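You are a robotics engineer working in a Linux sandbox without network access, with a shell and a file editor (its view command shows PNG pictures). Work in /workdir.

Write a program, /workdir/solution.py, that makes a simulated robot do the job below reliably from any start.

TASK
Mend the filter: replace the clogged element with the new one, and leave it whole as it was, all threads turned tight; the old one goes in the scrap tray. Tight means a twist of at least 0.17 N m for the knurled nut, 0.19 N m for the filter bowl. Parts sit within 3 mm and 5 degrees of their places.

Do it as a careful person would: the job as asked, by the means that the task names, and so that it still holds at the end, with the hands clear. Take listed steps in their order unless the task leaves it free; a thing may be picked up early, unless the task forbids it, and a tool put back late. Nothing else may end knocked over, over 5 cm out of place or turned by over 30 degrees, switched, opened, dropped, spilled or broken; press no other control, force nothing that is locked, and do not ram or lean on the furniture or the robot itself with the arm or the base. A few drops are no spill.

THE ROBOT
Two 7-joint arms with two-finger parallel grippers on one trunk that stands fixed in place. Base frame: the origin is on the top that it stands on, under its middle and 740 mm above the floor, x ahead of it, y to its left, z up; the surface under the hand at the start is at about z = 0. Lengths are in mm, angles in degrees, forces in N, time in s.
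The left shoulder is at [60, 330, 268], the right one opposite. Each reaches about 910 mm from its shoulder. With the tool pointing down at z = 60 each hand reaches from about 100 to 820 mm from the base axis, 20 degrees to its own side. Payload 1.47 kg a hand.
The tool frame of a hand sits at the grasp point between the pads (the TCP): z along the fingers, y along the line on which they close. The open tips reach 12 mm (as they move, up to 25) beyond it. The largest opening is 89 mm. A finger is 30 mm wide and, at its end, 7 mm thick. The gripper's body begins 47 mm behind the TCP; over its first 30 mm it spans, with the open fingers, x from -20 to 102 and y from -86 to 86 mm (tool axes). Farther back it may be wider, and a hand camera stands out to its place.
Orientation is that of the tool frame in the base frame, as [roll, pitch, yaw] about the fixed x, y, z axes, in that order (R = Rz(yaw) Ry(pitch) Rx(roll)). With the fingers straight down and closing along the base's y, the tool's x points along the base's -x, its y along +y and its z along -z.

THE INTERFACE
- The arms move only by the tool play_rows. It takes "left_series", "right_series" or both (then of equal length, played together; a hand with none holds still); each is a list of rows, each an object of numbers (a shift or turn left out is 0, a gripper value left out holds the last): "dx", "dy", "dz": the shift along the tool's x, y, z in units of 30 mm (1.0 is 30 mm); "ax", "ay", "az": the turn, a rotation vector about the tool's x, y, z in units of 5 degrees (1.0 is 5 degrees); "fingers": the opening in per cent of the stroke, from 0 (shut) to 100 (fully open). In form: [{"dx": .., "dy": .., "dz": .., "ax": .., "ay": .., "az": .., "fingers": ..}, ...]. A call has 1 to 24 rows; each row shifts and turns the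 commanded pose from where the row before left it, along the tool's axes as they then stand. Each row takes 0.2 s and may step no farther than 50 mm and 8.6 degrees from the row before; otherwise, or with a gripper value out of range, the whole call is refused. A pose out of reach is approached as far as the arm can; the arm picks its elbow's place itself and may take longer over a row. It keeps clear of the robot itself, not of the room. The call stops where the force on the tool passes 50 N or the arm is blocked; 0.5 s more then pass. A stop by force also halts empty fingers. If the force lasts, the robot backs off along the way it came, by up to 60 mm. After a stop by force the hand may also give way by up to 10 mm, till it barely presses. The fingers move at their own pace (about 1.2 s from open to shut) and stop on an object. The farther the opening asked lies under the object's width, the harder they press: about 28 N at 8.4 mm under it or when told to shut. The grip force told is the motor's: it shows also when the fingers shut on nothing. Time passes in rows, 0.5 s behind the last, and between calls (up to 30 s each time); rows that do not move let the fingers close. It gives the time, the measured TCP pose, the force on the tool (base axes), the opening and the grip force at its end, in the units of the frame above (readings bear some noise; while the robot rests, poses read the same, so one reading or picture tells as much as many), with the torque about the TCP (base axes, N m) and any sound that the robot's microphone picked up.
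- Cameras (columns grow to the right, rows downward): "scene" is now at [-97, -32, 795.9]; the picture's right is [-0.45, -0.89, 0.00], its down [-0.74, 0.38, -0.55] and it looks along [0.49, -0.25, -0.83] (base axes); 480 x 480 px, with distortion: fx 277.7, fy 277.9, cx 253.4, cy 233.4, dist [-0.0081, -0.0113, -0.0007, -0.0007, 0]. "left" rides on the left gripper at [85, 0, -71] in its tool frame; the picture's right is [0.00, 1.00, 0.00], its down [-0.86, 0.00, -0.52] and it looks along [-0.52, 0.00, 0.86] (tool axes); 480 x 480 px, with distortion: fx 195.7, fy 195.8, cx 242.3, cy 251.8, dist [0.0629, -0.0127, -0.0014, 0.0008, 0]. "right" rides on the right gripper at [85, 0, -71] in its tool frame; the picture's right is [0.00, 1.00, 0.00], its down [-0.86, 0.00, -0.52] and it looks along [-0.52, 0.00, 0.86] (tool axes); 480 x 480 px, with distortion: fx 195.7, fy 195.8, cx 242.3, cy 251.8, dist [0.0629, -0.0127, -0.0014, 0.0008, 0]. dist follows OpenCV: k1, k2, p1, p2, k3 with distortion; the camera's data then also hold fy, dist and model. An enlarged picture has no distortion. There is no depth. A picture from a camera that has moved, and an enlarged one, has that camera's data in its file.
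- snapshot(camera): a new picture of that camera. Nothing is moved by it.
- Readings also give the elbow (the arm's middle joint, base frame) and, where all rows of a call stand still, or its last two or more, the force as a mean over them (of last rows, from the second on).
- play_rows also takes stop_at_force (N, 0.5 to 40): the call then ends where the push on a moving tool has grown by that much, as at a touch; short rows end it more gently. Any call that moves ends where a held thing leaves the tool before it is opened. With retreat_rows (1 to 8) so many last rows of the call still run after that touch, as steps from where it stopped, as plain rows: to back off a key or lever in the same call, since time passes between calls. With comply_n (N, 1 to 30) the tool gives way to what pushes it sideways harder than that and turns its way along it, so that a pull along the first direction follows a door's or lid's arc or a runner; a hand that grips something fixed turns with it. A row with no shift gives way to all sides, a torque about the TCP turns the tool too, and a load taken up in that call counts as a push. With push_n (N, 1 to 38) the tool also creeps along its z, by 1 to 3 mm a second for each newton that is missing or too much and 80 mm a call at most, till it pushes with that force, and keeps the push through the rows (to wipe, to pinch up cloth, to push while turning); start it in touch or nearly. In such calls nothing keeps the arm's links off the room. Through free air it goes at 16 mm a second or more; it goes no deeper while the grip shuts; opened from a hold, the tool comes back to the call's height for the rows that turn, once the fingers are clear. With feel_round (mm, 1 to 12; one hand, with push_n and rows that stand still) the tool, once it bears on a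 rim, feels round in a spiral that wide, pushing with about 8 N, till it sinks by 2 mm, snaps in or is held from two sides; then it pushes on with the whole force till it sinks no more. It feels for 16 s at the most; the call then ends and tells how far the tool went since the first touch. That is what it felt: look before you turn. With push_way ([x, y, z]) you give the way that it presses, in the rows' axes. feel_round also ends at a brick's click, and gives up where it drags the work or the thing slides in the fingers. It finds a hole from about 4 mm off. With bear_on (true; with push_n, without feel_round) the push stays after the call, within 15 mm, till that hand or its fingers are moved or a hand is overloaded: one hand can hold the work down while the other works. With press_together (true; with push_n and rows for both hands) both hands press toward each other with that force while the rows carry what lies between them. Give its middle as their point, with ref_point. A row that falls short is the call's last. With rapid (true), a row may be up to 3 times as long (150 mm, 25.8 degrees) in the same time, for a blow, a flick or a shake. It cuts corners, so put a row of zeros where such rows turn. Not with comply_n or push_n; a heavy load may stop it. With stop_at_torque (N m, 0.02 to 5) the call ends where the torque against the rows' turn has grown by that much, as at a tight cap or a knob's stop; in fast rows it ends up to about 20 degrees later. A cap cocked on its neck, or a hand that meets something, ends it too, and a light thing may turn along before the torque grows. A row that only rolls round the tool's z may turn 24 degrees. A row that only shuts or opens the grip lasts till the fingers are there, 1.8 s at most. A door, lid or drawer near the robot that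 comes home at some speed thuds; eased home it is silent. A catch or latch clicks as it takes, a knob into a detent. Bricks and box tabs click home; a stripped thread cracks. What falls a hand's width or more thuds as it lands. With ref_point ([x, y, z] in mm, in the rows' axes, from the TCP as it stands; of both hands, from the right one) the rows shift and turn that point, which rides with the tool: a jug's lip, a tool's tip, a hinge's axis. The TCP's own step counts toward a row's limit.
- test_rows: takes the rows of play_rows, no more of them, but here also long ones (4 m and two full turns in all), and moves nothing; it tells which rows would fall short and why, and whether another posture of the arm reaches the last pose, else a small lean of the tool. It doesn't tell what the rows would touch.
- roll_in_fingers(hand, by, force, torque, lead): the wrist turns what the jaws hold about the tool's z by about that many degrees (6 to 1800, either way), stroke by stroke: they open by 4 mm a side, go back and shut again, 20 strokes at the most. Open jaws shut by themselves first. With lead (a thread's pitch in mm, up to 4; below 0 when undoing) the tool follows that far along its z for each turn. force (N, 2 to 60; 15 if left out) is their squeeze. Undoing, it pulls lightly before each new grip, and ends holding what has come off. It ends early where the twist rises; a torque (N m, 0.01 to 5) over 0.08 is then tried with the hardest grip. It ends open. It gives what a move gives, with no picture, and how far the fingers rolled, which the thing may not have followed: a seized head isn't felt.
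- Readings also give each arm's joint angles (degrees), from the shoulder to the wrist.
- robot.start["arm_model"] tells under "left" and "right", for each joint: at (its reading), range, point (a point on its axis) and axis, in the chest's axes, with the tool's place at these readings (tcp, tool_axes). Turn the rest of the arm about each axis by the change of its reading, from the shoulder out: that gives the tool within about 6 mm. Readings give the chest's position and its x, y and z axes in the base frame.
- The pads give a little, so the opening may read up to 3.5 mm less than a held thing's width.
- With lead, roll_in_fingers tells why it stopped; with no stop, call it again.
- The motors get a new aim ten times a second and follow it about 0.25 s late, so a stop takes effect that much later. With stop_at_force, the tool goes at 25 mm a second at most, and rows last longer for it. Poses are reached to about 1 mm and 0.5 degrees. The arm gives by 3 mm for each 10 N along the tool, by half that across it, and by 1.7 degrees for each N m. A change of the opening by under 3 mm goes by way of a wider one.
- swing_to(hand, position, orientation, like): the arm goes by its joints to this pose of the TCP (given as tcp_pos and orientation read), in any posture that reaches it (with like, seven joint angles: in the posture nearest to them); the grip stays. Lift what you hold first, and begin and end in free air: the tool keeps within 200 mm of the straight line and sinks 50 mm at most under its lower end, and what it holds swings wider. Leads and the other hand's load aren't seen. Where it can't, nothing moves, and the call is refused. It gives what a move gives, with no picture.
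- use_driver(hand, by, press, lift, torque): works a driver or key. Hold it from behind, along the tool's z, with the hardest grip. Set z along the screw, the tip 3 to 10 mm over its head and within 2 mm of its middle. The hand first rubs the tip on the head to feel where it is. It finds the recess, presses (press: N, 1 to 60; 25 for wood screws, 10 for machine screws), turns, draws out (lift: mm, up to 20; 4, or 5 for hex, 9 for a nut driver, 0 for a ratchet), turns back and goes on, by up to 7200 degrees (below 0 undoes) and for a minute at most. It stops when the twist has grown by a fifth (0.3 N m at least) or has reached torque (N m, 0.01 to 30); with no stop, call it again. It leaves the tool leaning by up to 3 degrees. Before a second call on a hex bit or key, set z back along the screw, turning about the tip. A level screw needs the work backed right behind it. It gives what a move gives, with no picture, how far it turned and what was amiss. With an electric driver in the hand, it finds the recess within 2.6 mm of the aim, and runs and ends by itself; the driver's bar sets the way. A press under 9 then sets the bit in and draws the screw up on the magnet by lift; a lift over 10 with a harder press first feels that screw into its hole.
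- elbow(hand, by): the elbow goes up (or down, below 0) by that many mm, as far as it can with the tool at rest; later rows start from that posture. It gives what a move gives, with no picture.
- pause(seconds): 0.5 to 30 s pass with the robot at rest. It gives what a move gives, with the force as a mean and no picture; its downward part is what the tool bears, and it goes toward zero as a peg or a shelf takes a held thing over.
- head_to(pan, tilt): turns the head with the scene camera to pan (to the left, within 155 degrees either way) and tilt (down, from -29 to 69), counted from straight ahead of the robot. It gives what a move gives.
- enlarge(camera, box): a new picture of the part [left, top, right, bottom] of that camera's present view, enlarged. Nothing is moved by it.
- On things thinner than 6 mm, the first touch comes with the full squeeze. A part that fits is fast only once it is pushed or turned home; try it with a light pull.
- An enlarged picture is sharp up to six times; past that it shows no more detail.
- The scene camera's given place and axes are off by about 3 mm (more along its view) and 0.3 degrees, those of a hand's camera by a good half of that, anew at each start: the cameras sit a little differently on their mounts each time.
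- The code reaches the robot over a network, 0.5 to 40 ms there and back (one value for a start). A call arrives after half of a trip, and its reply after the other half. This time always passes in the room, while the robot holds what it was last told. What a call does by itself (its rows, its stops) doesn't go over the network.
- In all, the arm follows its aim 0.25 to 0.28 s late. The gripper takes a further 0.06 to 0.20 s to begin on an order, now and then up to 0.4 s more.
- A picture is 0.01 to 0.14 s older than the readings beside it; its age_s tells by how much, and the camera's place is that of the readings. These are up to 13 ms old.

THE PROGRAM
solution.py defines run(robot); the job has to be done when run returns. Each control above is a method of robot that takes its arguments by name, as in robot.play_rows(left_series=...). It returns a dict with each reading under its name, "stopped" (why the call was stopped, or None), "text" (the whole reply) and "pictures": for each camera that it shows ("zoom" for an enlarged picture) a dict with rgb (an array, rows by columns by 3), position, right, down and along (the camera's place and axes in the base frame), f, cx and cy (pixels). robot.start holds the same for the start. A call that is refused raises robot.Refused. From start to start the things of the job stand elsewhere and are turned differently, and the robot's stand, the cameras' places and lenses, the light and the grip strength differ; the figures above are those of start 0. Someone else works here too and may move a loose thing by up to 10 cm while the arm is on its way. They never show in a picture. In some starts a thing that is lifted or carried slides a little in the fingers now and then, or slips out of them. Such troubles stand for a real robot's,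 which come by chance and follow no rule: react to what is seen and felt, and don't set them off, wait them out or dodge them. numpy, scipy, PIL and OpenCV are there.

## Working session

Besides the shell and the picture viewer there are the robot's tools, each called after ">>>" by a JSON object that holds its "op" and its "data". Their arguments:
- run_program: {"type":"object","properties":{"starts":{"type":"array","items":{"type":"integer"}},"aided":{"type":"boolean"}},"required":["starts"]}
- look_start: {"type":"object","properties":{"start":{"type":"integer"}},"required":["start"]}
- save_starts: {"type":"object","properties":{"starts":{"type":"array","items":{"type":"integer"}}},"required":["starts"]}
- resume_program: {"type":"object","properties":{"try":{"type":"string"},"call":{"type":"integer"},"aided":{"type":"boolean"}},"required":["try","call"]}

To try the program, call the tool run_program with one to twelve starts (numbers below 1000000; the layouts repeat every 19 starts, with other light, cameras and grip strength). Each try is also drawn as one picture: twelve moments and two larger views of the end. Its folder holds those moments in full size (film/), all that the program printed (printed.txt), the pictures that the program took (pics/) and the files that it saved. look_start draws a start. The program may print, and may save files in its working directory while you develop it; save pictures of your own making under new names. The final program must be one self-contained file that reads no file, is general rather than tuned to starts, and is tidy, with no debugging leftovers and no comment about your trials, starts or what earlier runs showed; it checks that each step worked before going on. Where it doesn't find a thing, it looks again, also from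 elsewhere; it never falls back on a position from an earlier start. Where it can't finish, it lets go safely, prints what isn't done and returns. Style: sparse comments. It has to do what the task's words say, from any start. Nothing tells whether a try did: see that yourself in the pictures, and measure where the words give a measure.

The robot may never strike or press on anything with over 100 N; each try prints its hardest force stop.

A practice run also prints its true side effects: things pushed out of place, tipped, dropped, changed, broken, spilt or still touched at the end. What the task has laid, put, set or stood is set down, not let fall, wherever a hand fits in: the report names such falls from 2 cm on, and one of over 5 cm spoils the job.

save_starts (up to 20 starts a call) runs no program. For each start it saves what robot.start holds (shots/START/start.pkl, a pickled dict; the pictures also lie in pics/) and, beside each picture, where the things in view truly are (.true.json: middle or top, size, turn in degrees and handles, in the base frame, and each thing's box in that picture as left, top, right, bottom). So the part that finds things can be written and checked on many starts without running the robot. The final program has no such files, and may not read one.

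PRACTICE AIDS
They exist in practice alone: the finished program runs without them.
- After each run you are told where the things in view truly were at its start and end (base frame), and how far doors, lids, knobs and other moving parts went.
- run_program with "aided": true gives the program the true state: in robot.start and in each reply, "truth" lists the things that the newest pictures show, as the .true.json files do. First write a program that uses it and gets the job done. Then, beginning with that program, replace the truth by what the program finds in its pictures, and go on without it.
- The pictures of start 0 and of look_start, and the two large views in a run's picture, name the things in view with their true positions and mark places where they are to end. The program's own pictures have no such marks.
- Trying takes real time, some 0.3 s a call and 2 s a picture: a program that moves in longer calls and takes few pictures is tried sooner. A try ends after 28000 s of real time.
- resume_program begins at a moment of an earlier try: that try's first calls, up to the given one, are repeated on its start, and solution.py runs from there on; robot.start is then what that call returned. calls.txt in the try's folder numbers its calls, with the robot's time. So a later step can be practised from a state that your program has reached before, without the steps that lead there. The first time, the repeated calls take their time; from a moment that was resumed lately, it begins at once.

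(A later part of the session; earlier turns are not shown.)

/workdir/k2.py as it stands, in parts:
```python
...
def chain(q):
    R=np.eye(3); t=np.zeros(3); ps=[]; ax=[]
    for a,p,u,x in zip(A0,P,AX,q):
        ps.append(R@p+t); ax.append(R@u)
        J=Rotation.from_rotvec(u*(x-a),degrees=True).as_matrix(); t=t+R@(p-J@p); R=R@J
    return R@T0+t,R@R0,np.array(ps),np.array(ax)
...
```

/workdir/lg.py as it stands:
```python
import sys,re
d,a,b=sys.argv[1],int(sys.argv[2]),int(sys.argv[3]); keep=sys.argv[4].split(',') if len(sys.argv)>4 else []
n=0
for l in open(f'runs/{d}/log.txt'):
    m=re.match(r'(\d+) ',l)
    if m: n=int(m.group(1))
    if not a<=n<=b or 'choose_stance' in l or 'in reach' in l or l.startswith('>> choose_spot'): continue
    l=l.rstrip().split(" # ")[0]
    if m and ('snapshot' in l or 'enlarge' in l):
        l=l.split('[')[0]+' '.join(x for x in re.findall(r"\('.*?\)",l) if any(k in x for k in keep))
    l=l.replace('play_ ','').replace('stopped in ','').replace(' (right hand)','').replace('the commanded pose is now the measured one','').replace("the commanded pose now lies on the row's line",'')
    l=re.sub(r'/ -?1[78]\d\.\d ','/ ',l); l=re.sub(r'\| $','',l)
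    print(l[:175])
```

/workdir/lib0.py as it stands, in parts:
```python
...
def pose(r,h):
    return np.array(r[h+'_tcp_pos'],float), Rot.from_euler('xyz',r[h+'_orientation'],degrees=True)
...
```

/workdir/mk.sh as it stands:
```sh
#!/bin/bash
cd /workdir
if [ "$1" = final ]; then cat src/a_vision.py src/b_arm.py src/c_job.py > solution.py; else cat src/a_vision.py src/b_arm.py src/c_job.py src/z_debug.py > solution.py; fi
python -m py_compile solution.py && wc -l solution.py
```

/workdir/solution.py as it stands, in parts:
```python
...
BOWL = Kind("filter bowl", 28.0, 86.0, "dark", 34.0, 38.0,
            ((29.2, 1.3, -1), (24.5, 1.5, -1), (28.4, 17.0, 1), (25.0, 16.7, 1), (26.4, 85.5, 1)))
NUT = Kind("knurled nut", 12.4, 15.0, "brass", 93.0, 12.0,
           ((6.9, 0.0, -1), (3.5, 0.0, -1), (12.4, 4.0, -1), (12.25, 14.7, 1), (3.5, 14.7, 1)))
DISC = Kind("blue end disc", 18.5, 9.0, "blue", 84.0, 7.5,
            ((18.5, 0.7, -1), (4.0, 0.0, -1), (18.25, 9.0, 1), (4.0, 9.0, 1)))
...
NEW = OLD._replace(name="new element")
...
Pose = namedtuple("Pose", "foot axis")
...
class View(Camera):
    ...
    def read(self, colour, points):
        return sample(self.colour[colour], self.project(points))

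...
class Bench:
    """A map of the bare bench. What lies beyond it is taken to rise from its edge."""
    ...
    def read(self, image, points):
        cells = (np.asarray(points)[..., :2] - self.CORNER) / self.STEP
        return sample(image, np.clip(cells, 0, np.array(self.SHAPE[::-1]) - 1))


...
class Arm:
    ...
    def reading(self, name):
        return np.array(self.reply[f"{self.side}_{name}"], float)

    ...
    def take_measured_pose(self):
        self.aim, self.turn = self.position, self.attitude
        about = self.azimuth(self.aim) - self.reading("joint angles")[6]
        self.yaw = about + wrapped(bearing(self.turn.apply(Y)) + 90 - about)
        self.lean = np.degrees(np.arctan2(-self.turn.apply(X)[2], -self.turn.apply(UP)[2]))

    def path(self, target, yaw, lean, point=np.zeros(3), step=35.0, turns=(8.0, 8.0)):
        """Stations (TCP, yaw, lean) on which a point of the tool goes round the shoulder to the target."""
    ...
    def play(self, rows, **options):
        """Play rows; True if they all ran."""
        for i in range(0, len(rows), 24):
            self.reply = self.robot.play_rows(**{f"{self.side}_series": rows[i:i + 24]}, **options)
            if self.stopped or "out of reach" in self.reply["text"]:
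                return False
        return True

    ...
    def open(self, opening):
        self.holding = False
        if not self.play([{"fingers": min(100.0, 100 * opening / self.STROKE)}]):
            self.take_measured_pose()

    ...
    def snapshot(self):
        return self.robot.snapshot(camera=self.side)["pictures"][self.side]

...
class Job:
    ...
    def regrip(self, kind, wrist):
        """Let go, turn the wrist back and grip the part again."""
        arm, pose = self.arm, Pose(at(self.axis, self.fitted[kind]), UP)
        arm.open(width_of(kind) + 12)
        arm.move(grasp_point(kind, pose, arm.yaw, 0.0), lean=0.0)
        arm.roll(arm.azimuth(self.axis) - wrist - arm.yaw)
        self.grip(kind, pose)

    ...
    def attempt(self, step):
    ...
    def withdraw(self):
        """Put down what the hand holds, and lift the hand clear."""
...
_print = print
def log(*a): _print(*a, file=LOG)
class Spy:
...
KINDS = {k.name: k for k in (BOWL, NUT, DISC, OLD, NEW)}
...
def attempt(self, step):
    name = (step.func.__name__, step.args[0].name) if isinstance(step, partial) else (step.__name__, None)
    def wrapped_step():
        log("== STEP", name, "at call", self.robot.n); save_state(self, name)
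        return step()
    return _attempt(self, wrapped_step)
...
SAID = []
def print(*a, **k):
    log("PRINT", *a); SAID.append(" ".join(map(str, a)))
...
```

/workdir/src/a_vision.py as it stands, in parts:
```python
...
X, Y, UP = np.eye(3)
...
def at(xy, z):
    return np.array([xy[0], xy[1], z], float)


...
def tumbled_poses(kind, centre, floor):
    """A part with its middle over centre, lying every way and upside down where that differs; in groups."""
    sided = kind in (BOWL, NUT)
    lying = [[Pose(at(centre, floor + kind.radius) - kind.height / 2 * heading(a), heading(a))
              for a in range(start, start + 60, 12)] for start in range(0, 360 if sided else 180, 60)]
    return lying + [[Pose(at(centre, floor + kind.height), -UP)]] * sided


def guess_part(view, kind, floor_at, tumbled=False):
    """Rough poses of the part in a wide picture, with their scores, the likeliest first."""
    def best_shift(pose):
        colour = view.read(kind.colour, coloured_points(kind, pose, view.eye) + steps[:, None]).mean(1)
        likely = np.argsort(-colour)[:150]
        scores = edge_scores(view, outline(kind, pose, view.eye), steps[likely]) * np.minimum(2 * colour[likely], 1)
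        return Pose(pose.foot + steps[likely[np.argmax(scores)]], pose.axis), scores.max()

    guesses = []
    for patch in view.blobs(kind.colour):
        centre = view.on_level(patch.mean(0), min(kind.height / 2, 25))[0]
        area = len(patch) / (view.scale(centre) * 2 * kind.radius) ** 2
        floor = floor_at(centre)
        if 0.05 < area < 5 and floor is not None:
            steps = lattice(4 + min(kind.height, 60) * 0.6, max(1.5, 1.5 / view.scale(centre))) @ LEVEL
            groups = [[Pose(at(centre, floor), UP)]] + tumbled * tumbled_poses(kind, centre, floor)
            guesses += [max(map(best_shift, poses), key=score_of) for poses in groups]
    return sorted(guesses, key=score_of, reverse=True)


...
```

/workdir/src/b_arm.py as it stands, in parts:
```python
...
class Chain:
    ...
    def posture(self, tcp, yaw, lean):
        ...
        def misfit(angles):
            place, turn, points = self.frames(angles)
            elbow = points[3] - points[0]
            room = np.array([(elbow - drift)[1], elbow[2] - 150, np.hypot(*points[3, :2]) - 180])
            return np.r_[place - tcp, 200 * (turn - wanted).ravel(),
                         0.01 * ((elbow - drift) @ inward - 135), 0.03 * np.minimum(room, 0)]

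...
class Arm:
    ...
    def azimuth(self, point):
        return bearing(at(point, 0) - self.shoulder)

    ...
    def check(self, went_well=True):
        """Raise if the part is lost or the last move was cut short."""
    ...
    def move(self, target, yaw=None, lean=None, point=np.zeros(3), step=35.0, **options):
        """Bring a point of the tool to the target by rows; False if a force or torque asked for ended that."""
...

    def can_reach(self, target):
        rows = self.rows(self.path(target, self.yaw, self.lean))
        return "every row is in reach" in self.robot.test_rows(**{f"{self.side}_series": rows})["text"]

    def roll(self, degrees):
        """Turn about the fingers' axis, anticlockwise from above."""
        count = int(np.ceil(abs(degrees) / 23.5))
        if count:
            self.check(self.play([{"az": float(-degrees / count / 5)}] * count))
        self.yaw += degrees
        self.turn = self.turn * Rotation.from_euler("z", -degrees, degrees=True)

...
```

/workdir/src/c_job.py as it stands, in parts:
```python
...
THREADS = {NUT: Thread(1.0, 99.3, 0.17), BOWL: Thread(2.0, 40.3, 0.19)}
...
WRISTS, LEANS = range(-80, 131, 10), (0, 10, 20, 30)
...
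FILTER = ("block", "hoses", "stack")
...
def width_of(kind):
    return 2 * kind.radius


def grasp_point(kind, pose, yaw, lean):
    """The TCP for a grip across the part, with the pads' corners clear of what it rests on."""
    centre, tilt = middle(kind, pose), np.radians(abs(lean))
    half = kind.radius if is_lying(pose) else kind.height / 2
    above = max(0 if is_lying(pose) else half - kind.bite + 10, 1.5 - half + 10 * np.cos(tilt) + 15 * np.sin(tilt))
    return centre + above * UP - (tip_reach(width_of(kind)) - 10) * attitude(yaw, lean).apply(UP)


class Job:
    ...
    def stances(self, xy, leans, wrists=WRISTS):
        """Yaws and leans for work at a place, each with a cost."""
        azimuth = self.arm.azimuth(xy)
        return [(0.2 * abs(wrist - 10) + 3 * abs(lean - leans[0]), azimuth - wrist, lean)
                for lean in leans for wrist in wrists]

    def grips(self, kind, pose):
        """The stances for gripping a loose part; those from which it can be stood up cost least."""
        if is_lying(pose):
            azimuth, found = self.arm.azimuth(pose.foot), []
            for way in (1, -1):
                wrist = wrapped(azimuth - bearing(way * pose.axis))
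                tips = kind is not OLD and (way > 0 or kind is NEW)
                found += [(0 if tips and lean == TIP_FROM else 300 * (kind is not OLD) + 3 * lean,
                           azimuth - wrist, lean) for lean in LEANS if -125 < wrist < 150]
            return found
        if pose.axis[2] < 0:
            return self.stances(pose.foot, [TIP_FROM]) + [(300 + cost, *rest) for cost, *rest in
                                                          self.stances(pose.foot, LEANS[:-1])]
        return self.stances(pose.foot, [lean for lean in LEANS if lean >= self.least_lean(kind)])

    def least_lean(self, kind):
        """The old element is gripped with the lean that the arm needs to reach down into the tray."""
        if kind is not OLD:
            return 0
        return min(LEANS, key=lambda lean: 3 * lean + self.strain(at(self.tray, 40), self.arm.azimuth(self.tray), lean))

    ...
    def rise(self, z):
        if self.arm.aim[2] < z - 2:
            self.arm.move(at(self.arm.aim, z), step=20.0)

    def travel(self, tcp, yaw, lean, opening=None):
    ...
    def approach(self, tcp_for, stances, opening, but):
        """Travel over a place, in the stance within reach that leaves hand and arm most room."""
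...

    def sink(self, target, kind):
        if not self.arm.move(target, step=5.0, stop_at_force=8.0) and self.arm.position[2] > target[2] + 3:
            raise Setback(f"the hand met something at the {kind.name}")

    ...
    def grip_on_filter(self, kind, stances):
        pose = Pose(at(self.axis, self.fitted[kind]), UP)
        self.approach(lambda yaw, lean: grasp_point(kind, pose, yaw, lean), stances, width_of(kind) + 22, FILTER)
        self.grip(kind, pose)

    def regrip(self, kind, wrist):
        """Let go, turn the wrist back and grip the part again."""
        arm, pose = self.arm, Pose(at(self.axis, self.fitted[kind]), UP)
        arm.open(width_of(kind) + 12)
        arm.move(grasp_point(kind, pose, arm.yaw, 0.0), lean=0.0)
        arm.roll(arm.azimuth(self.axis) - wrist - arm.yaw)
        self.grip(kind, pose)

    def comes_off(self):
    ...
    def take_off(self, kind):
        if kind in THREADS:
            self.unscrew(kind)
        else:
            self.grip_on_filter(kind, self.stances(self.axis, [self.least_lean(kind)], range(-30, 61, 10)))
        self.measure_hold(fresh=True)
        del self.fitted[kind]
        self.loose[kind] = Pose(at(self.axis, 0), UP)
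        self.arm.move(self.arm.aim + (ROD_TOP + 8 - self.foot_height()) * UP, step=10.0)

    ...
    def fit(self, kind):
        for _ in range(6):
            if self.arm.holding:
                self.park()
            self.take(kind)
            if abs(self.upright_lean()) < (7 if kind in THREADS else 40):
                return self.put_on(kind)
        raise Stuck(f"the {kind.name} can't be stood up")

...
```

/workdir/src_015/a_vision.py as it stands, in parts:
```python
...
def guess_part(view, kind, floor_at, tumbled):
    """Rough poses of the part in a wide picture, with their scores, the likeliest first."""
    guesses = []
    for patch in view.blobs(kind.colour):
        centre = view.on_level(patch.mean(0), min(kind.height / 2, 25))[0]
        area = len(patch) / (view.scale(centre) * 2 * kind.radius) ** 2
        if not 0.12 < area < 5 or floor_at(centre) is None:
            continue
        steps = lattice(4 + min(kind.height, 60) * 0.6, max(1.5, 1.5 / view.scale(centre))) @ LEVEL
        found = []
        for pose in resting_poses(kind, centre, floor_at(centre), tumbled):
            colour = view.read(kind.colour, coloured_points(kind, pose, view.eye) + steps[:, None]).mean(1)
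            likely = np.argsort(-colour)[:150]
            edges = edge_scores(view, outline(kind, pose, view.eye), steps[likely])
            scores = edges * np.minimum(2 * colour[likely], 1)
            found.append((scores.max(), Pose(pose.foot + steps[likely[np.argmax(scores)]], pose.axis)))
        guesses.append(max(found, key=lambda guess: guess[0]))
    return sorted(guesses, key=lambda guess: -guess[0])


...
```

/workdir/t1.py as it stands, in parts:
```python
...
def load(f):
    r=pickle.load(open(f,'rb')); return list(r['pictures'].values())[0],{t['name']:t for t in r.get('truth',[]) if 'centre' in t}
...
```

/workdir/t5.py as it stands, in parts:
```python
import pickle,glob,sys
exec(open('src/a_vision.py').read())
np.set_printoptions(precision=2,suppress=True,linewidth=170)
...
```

```bash
cd /workdir && sed -n '418,422p' runs/023_start11/calls.txt | cut -c1-160; head -3 runs/023_start11/calls.txt | cut -c1-200; cat > src/x_resume.py <<'EOF'

import glob, re, os
def restore(robot):
    here = np.array(robot.start["right_tcp_pos"])
    for d in sorted(glob.glob("/workdir/runs/*_start*"), reverse=True):
        if not os.path.exists(d + "/log.txt"): continue
        for l in open(d + "/log.txt"):
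            m = re.match(r"(\d+) \w+ ([\d.]+) \d+ (\S+) (\S+) (\S+) /", l)
            if m and abs(float(m[2]) - robot.start["time_s"]) < 3 and np.abs(np.array(m.groups()[2:], float) - here).max() < 0.3 and glob.glob(d + "/s0*.pkl"):
                n = int(m[1]); f = [f for f in sorted(glob.glob(d + "/s0*.pkl")) if int(f[-8:-4]) <= n + 3]
                if f: break
        else: continue
        break
    else: raise SystemExit("no state")
    state = pickle.load(open(f[-1], "rb")); n = max(n, int(f[-1][-8:-4]))
    spy = Spy(robot); spy.n = n
    now, spy.start = spy.start, pickle.load(open(f"/workdir/shots/{int(d.split('start')[1]) % 19}/start.pkl", "rb"))
    job = Job(spy); job.arm.reply = now; job.arm.take_measured_pose()
    for k in ("white", "mount", "axis", "tray", "misreading", "taken"): setattr(job, k, state[k])
    job.loose = {KINDS[k]: Pose(*p) for k, p in state["loose"].items()}
    job.fitted = {KINDS[k]: z for k, z in state["fitted"].items()}
    job.held, job.hold, job.arm.holding = KINDS.get(state["held"]), state["hold"] and Pose(*state["hold"]), state["holding"]
    job.bench = Bench.__new__(Bench); job.bench.__dict__.update(pickle.load(open(d + "/bench.pkl", "rb")))
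    log("   axis", job.axis, "mount", job.mount, "resumed", f[-1])
    return spy, job, state["step"]
STEPS = [("lay_aside", k.name) for k in (BOWL, NUT, DISC)] + [("discard_old", None)] + [("fit", k.name) for k in (NEW, DISC, NUT, BOWL)]
COUNT = 99
def before(job): pass
def run(robot):
    spy, job, step = restore(robot)
    try:
        before(job)
        for name, kind in STEPS[STEPS.index(step):][:COUNT]:
            job.attempt(partial(getattr(job, name), KINDS[kind]) if kind else getattr(job, name))
        job.withdraw()
    except Exception:
        log(traceback.format_exc()); SAID.append(traceback.format_exc()[-200:])
    _print("retries", sum("Trying" in s for s in SAID), [s for s in SAID if "Trying" not in s], "t", spy.t, "n", spy.n, "el", spy.minelbow)
EOF
./mk.sh; cat src/x_resume.py >> solution.py; cat >> solution.py <<'EOF'
def run(robot):
    spy, job, step = restore(robot); arm = job.arm
    job.fitted[NUT] = 93.0
    job.regrip(NUT, -20.0); out = []
    for i in range(16):
        arm.play([{"az": 1.0}, {}, {}]); tz = arm.reading("wrist_torque")[2]
        t = [t for t in spy.snapshot(camera="right")["truth"] if t["name"] == NUT.name][0]
        out.append((round(float(tz), 2), t["yaw"]))
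        if abs(tz) > 0.26: break
    _print(out)
EOF
```

```text
418 623.8 s play_rows
419 625.1 s play_rows
420 638.1 s roll_in_fingers
421 639.0 s play_rows
422 640.0 s play_rows
1 3.1 s play_rows
2 4.3 s swing_to
3 6.6 s swing_to
1285 solution.py
```

>>> {"op": "resume_program", "data": {"try": "023_start11", "call": 420, "aided": true}}

```text
start 11: the program crashed; ended at 636 s after 0 calls; force stops 0; side effects: none; picture: runs/024_start11/film.png
truly, at the start (base frame, mm): new element middle [173.0, -205.0, 25.0], turned 127.0 degrees; blue end disc middle [285.0, -105.0, 89.0], turned -90.0 degrees; knurled nut middle [285.0, -105.0, 101.0], turned -90.0 degrees; filter bowl middle [285.0, -105.0, 77.0], turned -90.0 degrees; clogged element middle [285.0, -105.0, 59.0], turned -90.0 degrees; scrap tray top [275.0, -295.0, 4.0], turned -90.0 degrees; leaflet middle [522.0, -10.0, 133.0], turned -75.0 degrees; scrap tray middle [275.0, -295.0, 15.0], turned -90.0 degrees
truly, at the end (base frame, mm): new element middle [284.0, -105.0, 59.0], turned 53.0 degrees; blue end disc middle [284.0, -105.0, 88.0], turned -154.0 degrees; knurled nut middle [285.0, -105.0, 100.0], turned -67.0 degrees; filter bowl middle [186.0, 104.0, 43.0], turned -85.0 degrees; clogged element middle [278.0, -295.0, 29.0], turned -126.0 degrees; scrap tray top [276.0, -295.0, 4.0], turned -90.0 degrees; scrap tray middle [276.0, -295.0, 15.0], turned -90.0 degrees; leaflet middle [522.0, -10.0, 133.0], turned -75.0 degrees; yellow plug middle [317.0, 299.0, 6.0], turned -180.0 degrees; blue plug middle [281.0, 399.0, 7.0], turned -180.0 degrees
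no state
```

```bash
cd /workdir && python - <<'EOF'
s=open('src/x_resume.py').read()
a=s.index('    for d in sorted(glob.glob("/workdir/runs/*_start*")'); b=s.index('    spy = Spy(robot)')
s=s[:a]+'''    found = []
    for d, n in RESUMES:
        d = "/workdir/runs/" + d; last = None
        for l in open(d + "/log.txt"):
            m = re.match(r"(\\d+) \\w+ ([\\d.]+) \\d+ (\\S+) (\\S+) (\\S+) /", l)
            if m and int(m[1]) <= n: last = m
        found.append((abs(float(last[2]) - robot.start["time_s"]) + np.abs(np.array(last.groups()[2:], float) - here).max(), d, n))
    _, d, n = min(found); f = [f for f in sorted(glob.glob(d + "/s0*.pkl")) if int(f[-8:-4]) <= n]
    state = pickle.load(open(f[-1], "rb"))
'''+s[b:]
open('src/x_resume.py','w').write(s)
EOF
cat > rs.sh <<'EOF'
#!/bin/bash
# usage: rs.sh COUNT run:call ...
cd /workdir; ./mk.sh; cat src/x_resume.py >> solution.py; echo "COUNT = $1" >> solution.py; shift
python -c "import sys; print('RESUMES =', [(a.split(':')[0], int(a.split(':')[1])) for a in sys.argv[1:]])" "$@" >> solution.py
EOF
chmod +x rs.sh; ./rs.sh 1 023_start11:420;  cat >> solution.py <<'EOF'
def run(robot):
    spy, job, step = restore(robot); arm = job.arm
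    _print(robot.start["text"][-300:])
    job.fitted[NUT] = 93.0
    job.regrip(NUT, -20.0); out = []
    for i in range(24):
        arm.play([{"az": 1.0}, {}, {}]); tz = arm.reading("wrist_torque")[2]
        t = {t["name"]: t for t in spy.snapshot(camera="right")["truth"]}
        out.append((round(float(tz), 2), int(t[NUT.name]["yaw"]), int(t[DISC.name]["yaw"])))
        if abs(tz) > 0.26: break
    _print(out)
EOF
```

```text
1285 solution.py
```

>>> {"op": "resume_program", "data": {"try": "023_start11", "call": 420, "aided": true}}

```text
start 11: the program ran to its end; ended at 642 s after 7 calls; force stops 0; side effects: filter nut is still touched; picture: runs/025_start11/film.png
truly, at the start (base frame, mm): new element middle [173.0, -205.0, 25.0], turned 127.0 degrees; blue end disc middle [285.0, -105.0, 89.0], turned -90.0 degrees; knurled nut middle [285.0, -105.0, 101.0], turned -90.0 degrees; filter bowl middle [285.0, -105.0, 77.0], turned -90.0 degrees; clogged element middle [285.0, -105.0, 59.0], turned -90.0 degrees; scrap tray top [275.0, -295.0, 4.0], turned -90.0 degrees; leaflet middle [522.0, -10.0, 133.0], turned -75.0 degrees; scrap tray middle [275.0, -295.0, 15.0], turned -90.0 degrees
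truly, at the end (base frame, mm): new element middle [284.0, -105.0, 59.0], turned 53.0 degrees; blue end disc middle [284.0, -105.0, 88.0], turned -154.0 degrees; knurled nut middle [285.0, -105.0, 100.0], turned -71.0 degrees; filter bowl middle [186.0, 104.0, 43.0], turned -85.0 degrees; clogged element middle [278.0, -295.0, 29.0], turned -126.0 degrees; scrap tray top [276.0, -295.0, 4.0], turned -90.0 degrees; scrap tray middle [276.0, -295.0, 15.0], turned -90.0 degrees; leaflet middle [522.0, -10.0, 133.0], turned -75.0 degrees; yellow plug middle [317.0, 299.0, 6.0], turned -180.0 degrees; blue plug middle [281.0, 399.0, 7.0], turned -180.0 degrees
-299.4, 545.3]
chest position: [0.0, 0.0, 268.0]
chest axes: [[1.0, 0.0, 0.0], [0.0, 1.0, 0.0], [0.0, 0.0, 1.0]]
head pan, tilt: [-32.2, 61.3]
hardest press of base, trunk or arm so far: 47 N
stops so far: 2
fingers rolled: 11.0
strokes: 2
stopped: the twist at the wrist rose to the torque asked for
[(0.31, -71, -154)]
```

```bash
cd /workdir && python lg.py 023_start11 275 294 new | grep -v "swing\|^>>" | cut -c1-150; python lg.py 023_start11 310 324 blue | grep -v "swing\|^>>"| cut -c1-150;  python lg.py 023_start11 408 424 knurl | grep -v "swing\|^>>"| cut -c1-150
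```

```text
275 389.3 1 355.0 15.0 49.7 / -0.1 128.9 F 0.1 -0.7 -0.1 Tz -0.03 o 35.2 26.8 J1 -71.2 el -160.7 |  hardest press of base, trunk or arm so far: 53 N s
   hold [-1.3  0.  49.7] -0.1
276 enlarge ('new e', [356.0, 14.0, 25.0], 0)
   fit new element [357.   13.2  23.6] [  1.  -1. 100.] 0.76
   hold [-1.3  0.  49.7] -0.1 mid [355.8  14.   25. ] True
277 391.9 7 355.4 16.3 173.4 / -0.1 128.9 F 0.4 0.1 -0.6 Tz 0.01 o 35.2 27.1 J1 -46.2 el -238.4 |  hardest press of base, trunk or arm so far: 53 N st
   stance w 10 lean 0
281 enlarge ('new e', [286.0, -105.0, 147.0], 0)
   fit new element [ 285.1 -105.7  145.9] [ -1.  -1. 100.] 0.79
   hold [-1.3  0.  49.7] -0.1 mid [ 285.6 -105.2  147.2] True
282 396.0 1 286.2 -105.1 161.6 / -0.3 35.0 F -0.6 -0.6 0.4 Tz -0.06 o 35.2 26.6 J1 -4.5 el -279.6 |  hardest press of base, trunk or arm so far: 53 N 
283 398.9 12 286.2 -105.1 104.2 / -0.2 35.0 F 0.3 -0.3 -0.5 Tz 0.02 o 35.2 26.6 J1 -6.7 el -275.8 |  hardest press of base, trunk or arm so far: 53 N 
284 enlarge ('new e', [285.0, -106.0, 80.0], 0)
   fit new element [ 284.7 -106.5   78.3] [ -1.  -1. 100.] 0.71
   hold [-1.3  0.  49.7] -0.1 mid [ 285.2 -105.8   79.5] True
285 399.9 1 286.4 -104.8 104.6 / -0.3 35.0 F 0.3 0.3 -0.1 Tz 0.03 o 35.2 26.6 J1 -6.7 el -275.8 |  hardest press of base, trunk or arm so far: 53 N st
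286 402.2 20 286.7 -103.7 95.1 / -0.2 35.0 F -0.3 0.5 -0.4 Tz 0.03 o 35.2 26.8 J1 -7.6 el -273.3 | row 9: the force on the tool changed by as much as 
287 enlarge ('new e', [286.0, -105.0, 70.0], 0)
   fit new element [ 285.4 -105.1   69.1] [ -1.  -1. 100.] 0.63
   hold [-1.3  0.  49.7] -0.1 mid [ 285.7 -104.4   70.4] True
288 410.7 2 284.7 -104.7 83.4 / -2.1 35.5 F -0.2 -0.1 -0.8 Tz -0.02 o 35.2 26.6 J1 -6.1 el -276.7 | row 2: it sank and bears again, or is held from tw
289 412.0 1 284.7 -104.6 83.4 / -2.1 35.5 F 0.3 0.1 -0.4 Tz 0.04 o 54.1 0.0 J1 -6.2 el -276.7 |  hardest press of base, trunk or arm so far: 53 N stop
290 413.2 3 284.4 -104.5 119.9 / -2.3 35.5 F 0.2 0.0 -0.2 Tz -0.01 o 54.1 0.0 J1 -2.3 el -287.6 |  hardest press of base, trunk or arm so far: 53 N st
291 414.1 2 284.1 -102.7 146.5 / -2.4 35.5 F -0.1 -0.3 -0.1 Tz 0.01 o 54.1 0.1 J1 -1.1 el -288.7 |  hardest press of base, trunk or arm so far: 53 N s
292 415.5 1 284.1 -102.9 146.3 / -2.3 35.5 F 0.5 -0.7 0.6 Tz -0.01 o 88.7 0.1 J1 -1.2 el -288.7 |  hardest press of base, trunk or arm so far: 53 N st
294 enlarge ('new e', [284.0, -105.0, 59.0], 0)
   fit new element [ 285.2 -104.6   58.6] [  0.   0. 100.] 0.76
   find_on_rod -> True
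== STEP ('fit', 'blue end disc') at call 294
   stance w 10 lean 0
312 enlarge ('blue ', [285.0, -105.0, 127.0], 0)
   fit blue end disc [ 285.9 -105.3  126.9] [ -2.  -1. 100.] 0.89
   hold [ 0.4  0.  26. ] -0.2 mid [ 285.6 -105.2  126.7] True
313 441.4 1 284.6 -104.9 138.2 / -0.3 34.9 F -0.6 0.2 -0.6 Tz -0.01 o 36.8 28.4 J1 -3.4 el -282.7 |  hardest press of base, trunk or arm so far: 53 N 
314 enlarge ('blue ', [285.0, -105.0, 116.0], 0)
   fit blue end disc [ 285.6 -104.9  116.2] [ -2.  -1. 100.] 0.89
   hold [ 0.4  0.  26. ] -0.2 mid [ 285.  -104.6  116.7] True
315 442.4 1 284.6 -105.1 139.4 / -0.3 34.9 F -0.3 0.3 0.2 Tz 0.0 o 36.8 27.6 J1 -3.4 el -282.0 |  hardest press of base, trunk or arm so far: 53 N sto
316 446.2 24 285.5 -105.6 118.5 / -0.2 34.9 F -1.3 1.2 -0.4 Tz 0.0 o 36.8 27.8 J1 -4.3 el -281.0 | row 16: the force on the tool changed by as much as
317 enlarge ('blue ', [285.0, -105.0, 97.0], 0)
   fit blue end disc [ 286.4 -105.2   97.6] [ -2.  -2. 100.] 0.86
   hold [ 0.4  0.  26. ] -0.2 mid [ 285.8 -105.3   97. ] True
318 453.1 2 284.9 -105.7 109.7 / -1.2 34.9 F 0.6 -0.2 0.9 Tz 0.01 o 36.8 27.7 J1 -3.4 el -282.0 | row 2: it sank and bears again, or is held from two 
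319 454.3 1 284.8 -105.7 109.7 / -1.2 34.9 F 0.3 0.6 0.5 Tz 0.02 o 54.7 0.1 J1 -3.4 el -282.0 |  hardest press of base, trunk or arm so far: 53 N stop
320 455.2 2 284.7 -105.1 127.9 / -1.3 34.9 F 0.0 0.7 -0.3 Tz 0.01 o 54.7 0.1 J1 -2.3 el -285.8 |  hardest press of base, trunk or arm so far: 53 N sto
321 456.0 1 284.3 -104.8 145.7 / -1.3 35.0 F 0.3 0.7 0.2 Tz 0.01 o 54.7 0.2 J1 -1.4 el -289.5 |  hardest press of base, trunk or arm so far: 53 N stop
322 457.3 1 284.3 -104.9 145.5 / -1.2 35.0 F 0.4 -0.9 0.2 Tz 0.0 o 89.0 0.3 J1 -1.5 el -286.5 |  hardest press of base, trunk or arm so far: 53 N stop
324 enlarge ('blue ', [285.0, -105.0, 89.0], 0)
   fit blue end disc [ 285.6 -105.2   87.5] [  0.   0. 100.] 0.85
   find_on_rod -> True
== STEP ('fit', 'knurled nut') at call 324
408 608.1 24 284.3 -103.9 119.6 / 0.3 -60.4 F -5.4 0.7 3.5 Tz 0.03 o 24.6 28.1 J1 -23.9 el -197.8 |  hardest press of base, trunk or arm so far: 53 N 
409 609.7 1 284.3 -103.9 119.6 / 0.3 -60.4 F -0.5 0.0 0.0 Tz 0.03 o 37.0 0.1 J1 -23.9 el -197.8 |  hardest press of base, trunk or arm so far: 53 N st
410 610.5 1 286.5 -106.3 121.7 / 0.3 -60.4 F 0.0 -0.2 0.8 Tz 0.02 o 37.0 0.1 J1 -24.1 el -199.7 |  hardest press of base, trunk or arm so far: 53 N st
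411 612.8 9 287.6 -105.7 120.6 / 0.0 132.1 F 0.9 0.4 -0.1 Tz 0.01 o 37.0 0.0 J1 8.4 el -307.8 |  hardest press of base, trunk or arm so far: 53 N stop
412 613.5 1 287.7 -105.4 120.8 / 0.0 131.7 F 0.5 -0.2 0.2 Tz 0.02 o 37.0 0.0 J1 8.3 el -307.8 |  hardest press of base, trunk or arm so far: 53 N stop
413 614.7 1 286.3 -106.4 120.3 / 0.0 131.7 F -2.4 -2.1 1.6 Tz 0.01 o 24.9 28.1 J1 8.3 el -307.8 |  hardest press of base, trunk or arm so far: 53 N st
   hold [ 1.6  0.  26.9] -0.0
414 619.6 24 283.4 -104.1 119.4 / 0.3 -29.1 F -0.8 -1.1 0.5 Tz -0.09 o 24.4 27.6 J1 -20.1 el -220.9 | row 21: the torque grew by the amount asked;  ha
415 620.8 1 283.4 -104.0 119.4 / 0.3 -29.1 F 0.4 -0.5 0.2 Tz 0.0 o 36.5 0.1 J1 -20.1 el -220.9 |  hardest press of base, trunk or arm so far: 53 N sto
416 621.5 1 286.0 -105.7 121.3 / 0.3 -29.1 F 0.7 -0.5 -0.3 Tz -0.01 o 36.5 0.2 J1 -20.4 el -218.9 |  hardest press of base, trunk or arm so far: 53 N 
417 623.0 5 285.9 -105.4 121.0 / -0.1 65.4 F -0.4 0.2 0.6 Tz 0.0 o 36.5 0.0 J1 -3.6 el -283.4 |  hardest press of base, trunk or arm so far: 53 N stop
418 623.8 1 285.7 -105.4 121.0 / -0.1 65.1 F 0.2 -0.2 0.0 Tz -0.01 o 36.5 0.1 J1 -3.6 el -283.4 |  hardest press of base, trunk or arm so far: 53 N st
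419 625.1 1 285.1 -105.0 120.8 / 0.0 65.2 F -2.6 1.1 0.7 Tz -0.04 o 24.6 27.4 J1 -3.5 el -283.4 |  hardest press of base, trunk or arm so far: 53 N st
   hold [ 0.1  0.  27.8] -0.0
420 roll_ 638.1 0 285.2 -104.9 120.6 / -0.1 43.3 F 0.0 0.6 -0.3 Tz 0.03 o 37.2 0.1 J1 -6.6 el -274.2 | the twist at the wrist rose to the torque asked
421 639.0 1 285.2 -104.9 120.6 / -0.1 43.3 F 0.4 -0.5 0.1 Tz 0.01 o 42.3 0.0 J1 -6.6 el -274.2 |  hardest press of base, trunk or arm so far: 53 N sto
422 640.0 2 284.9 -105.2 144.3 / -0.2 43.3 F -0.3 0.9 0.3 Tz -0.01 o 42.3 0.0 J1 -5.2 el -278.9 |  hardest press of base, trunk or arm so far: 53 N st
423 641.5 1 284.9 -105.1 144.1 / -0.2 43.3 F 0.3 1.0 -0.2 Tz -0.01 o 88.8 0.0 J1 -5.2 el -275.7 |  hardest press of base, trunk or arm so far: 53 N st
```

```bash
cd /workdir && cat > turns.py <<'EOF'
import re,sys,pickle,glob
for d in sys.argv[1:]:
    L=open(d+'/log.txt').read().split('\n'); out=[]
    for name in ('knurled nut','filter bowl'):
        idx=[i for i,l in enumerate(L) if l.startswith('>> screw_on '+name)]
        if not idx: continue
        i=idx[-1]
        def yaw(j,step):
            while 'enlarge' not in L[j]: j+=step
            T={t['name']:t for t in pickle.load(open(f'{d}/p{int(L[j].split()[0]):04d}.pkl','rb'))['truth']}
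            return [int(T[k]['yaw']) for k in (name,'blue end disc')] if name in T else [0,0]
        tot=0; j=i; k=i
        while not re.match(r'\d+ play',L[k]): k-=1
        prev=float(L[k].split()[10]); rolled=0
        while not L[j].startswith('>> find_on_rod') and not L[j].startswith('PRINT'):
            f=L[j].split()
            if re.match(r'\d+ (play|roll)',L[j]):
                y=float(f[10]); force=float(f[19])
                if f[1]=='roll_': rolled+=float(re.search(r'rolled: (\S+)',L[j])[1])
                elif force>10 and int(f[3])>1: tot+=(prev-y+10)%360-10
                prev=y
            j+=1
        a,b=yaw(i,-1),yaw(j,1)
        out.append(f'{name[-4:]} start {a[0]} turned {tot:.0f}+{rolled:.0f} end {b[0]} lost {(b[0]-a[0]+tot+rolled+180)%360-180:.0f} disc {a[1]}->{b[1]}')
    print(d[9:],*out,sep=' | ')
EOF
python turns.py runs/023_start{1,2,3,9,11,13,14,15,16,17} runs/020_start0
```

```text
start1 |  nut start 50 turned 2213+11 end -15 lost -1 disc -90->-90 | bowl start -16 turned 1062+2 end -12 lost -12 disc -90->-90
start2 |  nut start 50 turned 2212+17 end -14 lost 5 disc -90->-90 | bowl start -15 turned 1061+1 end -11 lost -14 disc -90->-90
start3 |  nut start 52 turned 2210+11 end -19 lost -10 disc -91->-91 | bowl start -18 turned 1061+1 end -13 lost -13 disc -91->-91
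start9 |  nut start 51 turned 2217+1 end -14 lost -7 disc -90->-90 | bowl start -18 turned 1061+1 end -13 lost -13 disc -90->-90
start11 |  nut start -2 turned 2274+17 end -122 lost 11 disc -91->-91 | bowl start -15 turned 1063+1 end -12 lost -13 disc -91->-91
start13 |  nut start 52 turned 2212+17 end -15 lost 2 disc -90->-90 | bowl start -11 turned 1063+2 end -6 lost -10 disc -90->-90
start14 |  nut start 51 turned 2214+2 end -14 lost -9 disc -70->-70 | bowl start -18 turned 1063+1 end -13 lost -11 disc -70->-70
start15 |  nut start 53 turned 2216+20 end -15 lost 8 disc 140->140 | bowl start -15 turned 1063+1 end -12 lost -13 disc 140->140
start16 |  nut start 45 turned 2213+31 end -27 lost 12 disc -80->-80 | bowl start -14 turned 1064+1 end -9 lost -10 disc -80->-80
start17 |  nut start 50 turned 2213+2 end -17 lost -12 disc -90->-90 | bowl start -18 turned 1062+1 end -14 lost -13 disc -90->-90
start0 |  nut start 48 turned 2211+2 end -18 lost -13 disc 177->177 | bowl start -17 turned 1060+2 end -12 lost -13 disc 177->177
```

```bash
cd /workdir && python - <<'EOF'
s=open('src/a_vision.py').read()
s=s.replace("groups = [[Pose(at(centre, floor), UP)]] + tumbled * tumbled_poses(kind, centre, floor)","groups = [[Pose(at(centre, floor), UP)]] + (tumbled_poses(kind, centre, floor) if tumbled else [])")
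open('src/a_vision.py','w').write(s)
s=open('src/b_arm.py').read()
s=s.replace('''    def can_reach(self, target):''','''    def tuck(self, room=0.0):
        """Swing the elbow down and in from the wall, till it is that far inside the shoulder."""
        for _ in range(3):
            elbow = self.reading("elbow") - self.chain.points[0]
            by = min(room - elbow[1], elbow[2] - 110)
            if by < 10 or self.reading("joint angles")[2] < 10:
                return
            self.reply = self.robot.elbow(hand=self.side, by=-float(by))
            self.check(not self.stopped)

    def can_reach(self, target):''')
s=s.replace('''            room = np.array([(elbow - drift)[1], elbow[2] - 150, np.hypot(*points[3, :2]) - 180])
''','''            room = np.array([(elbow - drift)[1], elbow[2] - 150, np.hypot(*points[3, :2]) - 180, 5 * (165 - angles[3])])
''')
open('src/b_arm.py','w').write(s)
s=open('src/c_job.py').read()
s=s.replace('''        if self.arm.aim[2] < z - 2:
            self.arm.move(at(self.arm.aim, z), step=20.0)
''','''        while self.arm.aim[2] < z - 2:
            self.arm.tuck()
            self.arm.move(at(self.arm.aim, min(z, self.arm.aim[2] + 80)), step=20.0)
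''')
s=s.replace('''    def sink(self, target, kind):
''','''    def sink(self, target, kind):
        self.arm.tuck()
''')
s=s.replace('''        arm.roll(arm.azimuth(self.axis) - wrist - arm.yaw)
''','''        arm.roll(arm.azimuth(self.axis) - wrist - arm.yaw)
        arm.tuck(0.6 * wrist)
''')
s=s.replace('''        return self.stances(pose.foot, [lean for lean in LEANS if lean >= self.least_lean(kind)])
''','''        if kind in THREADS:
            return [(cost + 10 * lean, yaw, lean) for cost, yaw, lean in self.stances(pose.foot, LEANS)]
        return self.stances(pose.foot, [lean for lean in LEANS if lean >= self.least_lean(kind)])
''')
s=s.replace("(7 if kind in THREADS else 40)","(13 if kind in THREADS else 40)")
s=s.replace('''        self.approach(lambda yaw, lean: grasp_point(kind, pose, yaw, lean), stances, width_of(kind) + 22, FILTER)
''','''        self.approach(lambda yaw, lean: grasp_point(kind, pose, yaw, lean), stances, width_of(kind) + 22, FILTER)
        self.arm.tuck(0.6 * (self.arm.azimuth(self.axis) - self.arm.yaw))
''')
open('src/c_job.py','w').write(s)
EOF
grep "STEP ('fit', 'new\|STEP ('lay_aside', 'kn" runs/023_start{2,11,13,18}/log.txt; ./rs.sh 1 023_start18:77 023_start11:228 023_start13:228
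```

```text
runs/023_start2/log.txt:== STEP ('lay_aside', 'knurled nut') at call 78
runs/023_start2/log.txt:== STEP ('fit', 'new element') at call 229
runs/023_start11/log.txt:== STEP ('lay_aside', 'knurled nut') at call 77
runs/023_start11/log.txt:== STEP ('fit', 'new element') at call 228
runs/023_start11/log.txt:== STEP ('fit', 'new element') at call 245
runs/023_start13/log.txt:== STEP ('lay_aside', 'knurled nut') at call 77
runs/023_start13/log.txt:== STEP ('fit', 'new element') at call 226
runs/023_start18/log.txt:== STEP ('lay_aside', 'knurled nut') at call 77
runs/023_start18/log.txt:== STEP ('fit', 'new element') at call 230
1301 solution.py
```

```bash
cd /workdir && ./rs.sh 1 023_start18:77 023_start11:228 023_start13:226 023_start2:229
```

```text
1301 solution.py
```

>>> {"op": "resume_program", "data": {"try": "023_start18", "call": 77, "aided": true}}

```text
start 18: the program ran to its end; ended at 262 s after 107 calls; force stops 0; side effects: none; picture: runs/026_start18/film.png
truly, at the start (base frame, mm): new element middle [107.0, -35.0, 25.0], turned 30.0 degrees; blue end disc middle [235.0, -155.0, 89.0], turned -90.0 degrees; knurled nut middle [235.0, -155.0, 101.0], turned -90.0 degrees; filter bowl middle [235.0, -155.0, 77.0], turned -90.0 degrees; clogged element middle [235.0, -155.0, 59.0], turned -90.0 degrees; scrap tray top [225.0, -345.0, 4.0], turned -90.0 degrees; leaflet middle [453.0, -253.0, 133.0], turned -79.0 degrees; scrap tray middle [225.0, -345.0, 15.0], turned -90.0 degrees
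truly, at the end (base frame, mm): new element middle [107.0, -35.0, 25.0], turned 30.0 degrees; blue end disc middle [235.0, -155.0, 89.0], turned -90.0 degrees; knurled nut middle [345.0, 16.0, 8.0], turned -75.0 degrees; filter bowl middle [234.0, 75.0, 43.0], turned -93.0 degrees; clogged element middle [235.0, -155.0, 59.0], turned -90.0 degrees; scrap tray top [225.0, -345.0, 4.0], turned -90.0 degrees; leaflet middle [453.0, -253.0, 133.0], turned -79.0 degrees; yellow plug middle [267.0, 249.0, 6.0], turned -180.0 degrees; purple plug middle [196.0, 301.0, 7.0], turned -180.0 degrees; green plug middle [127.0, 271.0, 6.0], turned 180.0 degrees; wiring chart middle [524.0, 515.0, 133.0], turned -90.0 degrees; blue plug middle [231.0, 349.0, 7.0], turned -180.0 degrees; red plug middle [162.0, 331.0, 6.0], turned 180.0 degrees; scrap tray middle [225.0, -345.0, 15.0], turned -90.0 degrees
retries 0 [] t 261.6 n 184 el -400.9
```

>>> {"op": "resume_program", "data": {"try": "023_start11", "call": 228, "aided": true}}

```text
start 11: the program ran to its end; ended at 355 s after 28 calls; force stops 0; side effects: filter new is still touched; picture: runs/027_start11/film.png
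truly, at the start (base frame, mm): new element middle [173.0, -205.0, 25.0], turned 127.0 degrees; blue end disc middle [285.0, -105.0, 89.0], turned -90.0 degrees; knurled nut middle [285.0, -105.0, 101.0], turned -90.0 degrees; filter bowl middle [285.0, -105.0, 77.0], turned -90.0 degrees; clogged element middle [285.0, -105.0, 59.0], turned -90.0 degrees; scrap tray top [275.0, -295.0, 4.0], turned -90.0 degrees; leaflet middle [522.0, -10.0, 133.0], turned -75.0 degrees; scrap tray middle [275.0, -295.0, 15.0], turned -90.0 degrees
truly, at the end (base frame, mm): new element middle [178.0, -209.0, 25.0], turned 127.0 degrees; blue end disc middle [175.0, -25.0, 5.0], turned -166.0 degrees; knurled nut middle [295.0, 34.0, 8.0], turned -65.0 degrees; filter bowl middle [186.0, 104.0, 43.0], turned -85.0 degrees; clogged element middle [278.0, -295.0, 29.0], turned -126.0 degrees; scrap tray top [276.0, -295.0, 4.0], turned -90.0 degrees; scrap tray middle [276.0, -295.0, 15.0], turned -90.0 degrees; leaflet middle [522.0, -10.0, 133.0], turned -75.0 degrees; yellow plug middle [317.0, 299.0, 6.0], turned -180.0 degrees; blue plug middle [281.0, 399.0, 7.0], turned -180.0 degrees; purple plug middle [246.0, 351.0, 7.0], turned -180.0 degrees
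retries 12 ['^^^^\n  File "solution.py", line 1290, in attempt\n    return _attempt(self, wrapped_step)\n  File "solution.py", line 1195, in attempt\n    raise Stuck("too many tries")\n<run_path>.Stuck: too many tries\n'] t 354.7 n 256 el -397.6
```

>>> {"op": "resume_program", "data": {"try": "023_start13", "call": 226, "aided": true}}

```text
start 13: the program ran to its end; ended at 346 s after 27 calls; force stops 0; side effects: none; picture: runs/028_start13/film.png
truly, at the start (base frame, mm): new element middle [174.0, -181.0, 25.0], turned -166.0 degrees; blue end disc middle [285.0, -155.0, 89.0], turned -90.0 degrees; knurled nut middle [285.0, -155.0, 101.0], turned -90.0 degrees; filter bowl middle [285.0, -155.0, 77.0], turned -90.0 degrees; clogged element middle [285.0, -155.0, 59.0], turned -90.0 degrees; scrap tray top [275.0, -345.0, 4.0], turned -90.0 degrees; scrap tray middle [275.0, -345.0, 15.0], turned -90.0 degrees; leaflet middle [515.0, -187.0, 133.0], turned -104.0 degrees
truly, at the end (base frame, mm): new element middle [174.0, -181.0, 25.0], turned -166.0 degrees; blue end disc middle [374.0, -45.0, 5.0], turned -46.0 degrees; knurled nut middle [184.0, -55.0, 8.0], turned 43.0 degrees; filter bowl middle [275.0, 75.0, 43.0], turned -89.0 degrees; clogged element middle [278.0, -345.0, 29.0], turned -131.0 degrees; scrap tray top [275.0, -345.0, 4.0], turned -90.0 degrees; scrap tray middle [275.0, -345.0, 15.0], turned -90.0 degrees; leaflet middle [515.0, -187.0, 133.0], turned -104.0 degrees; wiring chart middle [574.0, 515.0, 133.0], turned -90.0 degrees; yellow plug middle [317.0, 249.0, 6.0], turned -180.0 degrees; blue plug middle [281.0, 349.0, 7.0], turned -180.0 degrees
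retries 12 ['^^^^\n  File "solution.py", line 1290, in attempt\n    return _attempt(self, wrapped_step)\n  File "solution.py", line 1195, in attempt\n    raise Stuck("too many tries")\n<run_path>.Stuck: too many tries\n'] t 345.9 n 253 el -460.0
```

>>> {"op": "resume_program", "data": {"try": "023_start2", "call": 229, "aided": true}}

```text
start 2: the program ran to its end; ended at 349 s after 29 calls; force stops 0; side effects: filter new is still touched; picture: runs/029_start2/film.png
truly, at the start (base frame, mm): new element middle [88.0, -164.0, 25.0], turned 98.0 degrees; blue end disc middle [285.0, -155.0, 89.0], turned -90.0 degrees; knurled nut middle [285.0, -155.0, 101.0], turned -90.0 degrees; filter bowl middle [285.0, -155.0, 77.0], turned -90.0 degrees; clogged element middle [285.0, -155.0, 59.0], turned -90.0 degrees; scrap tray top [275.0, -345.0, 4.0], turned -90.0 degrees; leaflet middle [506.0, -111.0, 133.0], turned -97.0 degrees; scrap tray middle [275.0, -345.0, 15.0], turned -90.0 degrees
truly, at the end (base frame, mm): new element middle [84.0, -189.0, 32.0], turned 103.0 degrees; blue end disc middle [356.0, -35.0, 5.0], turned 7.0 degrees; knurled nut middle [185.0, -56.0, 8.0], turned 42.0 degrees; filter bowl middle [275.0, 74.0, 43.0], turned -89.0 degrees; clogged element middle [279.0, -344.0, 29.0], turned 178.0 degrees; scrap tray top [275.0, -345.0, 4.0], turned -90.0 degrees; scrap tray middle [275.0, -345.0, 15.0], turned -90.0 degrees; leaflet middle [506.0, -111.0, 133.0], turned -97.0 degrees; wiring chart middle [574.0, 515.0, 133.0], turned -90.0 degrees; yellow plug middle [317.0, 249.0, 6.0], turned -180.0 degrees; blue plug middle [281.0, 349.0, 7.0], turned -180.0 degrees
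retries 12 ['^^^^\n  File "solution.py", line 1290, in attempt\n    return _attempt(self, wrapped_step)\n  File "solution.py", line 1195, in attempt\n    raise Stuck("too many tries")\n<run_path>.Stuck: too many tries\n'] t 349.0 n 258 el -465.5
```

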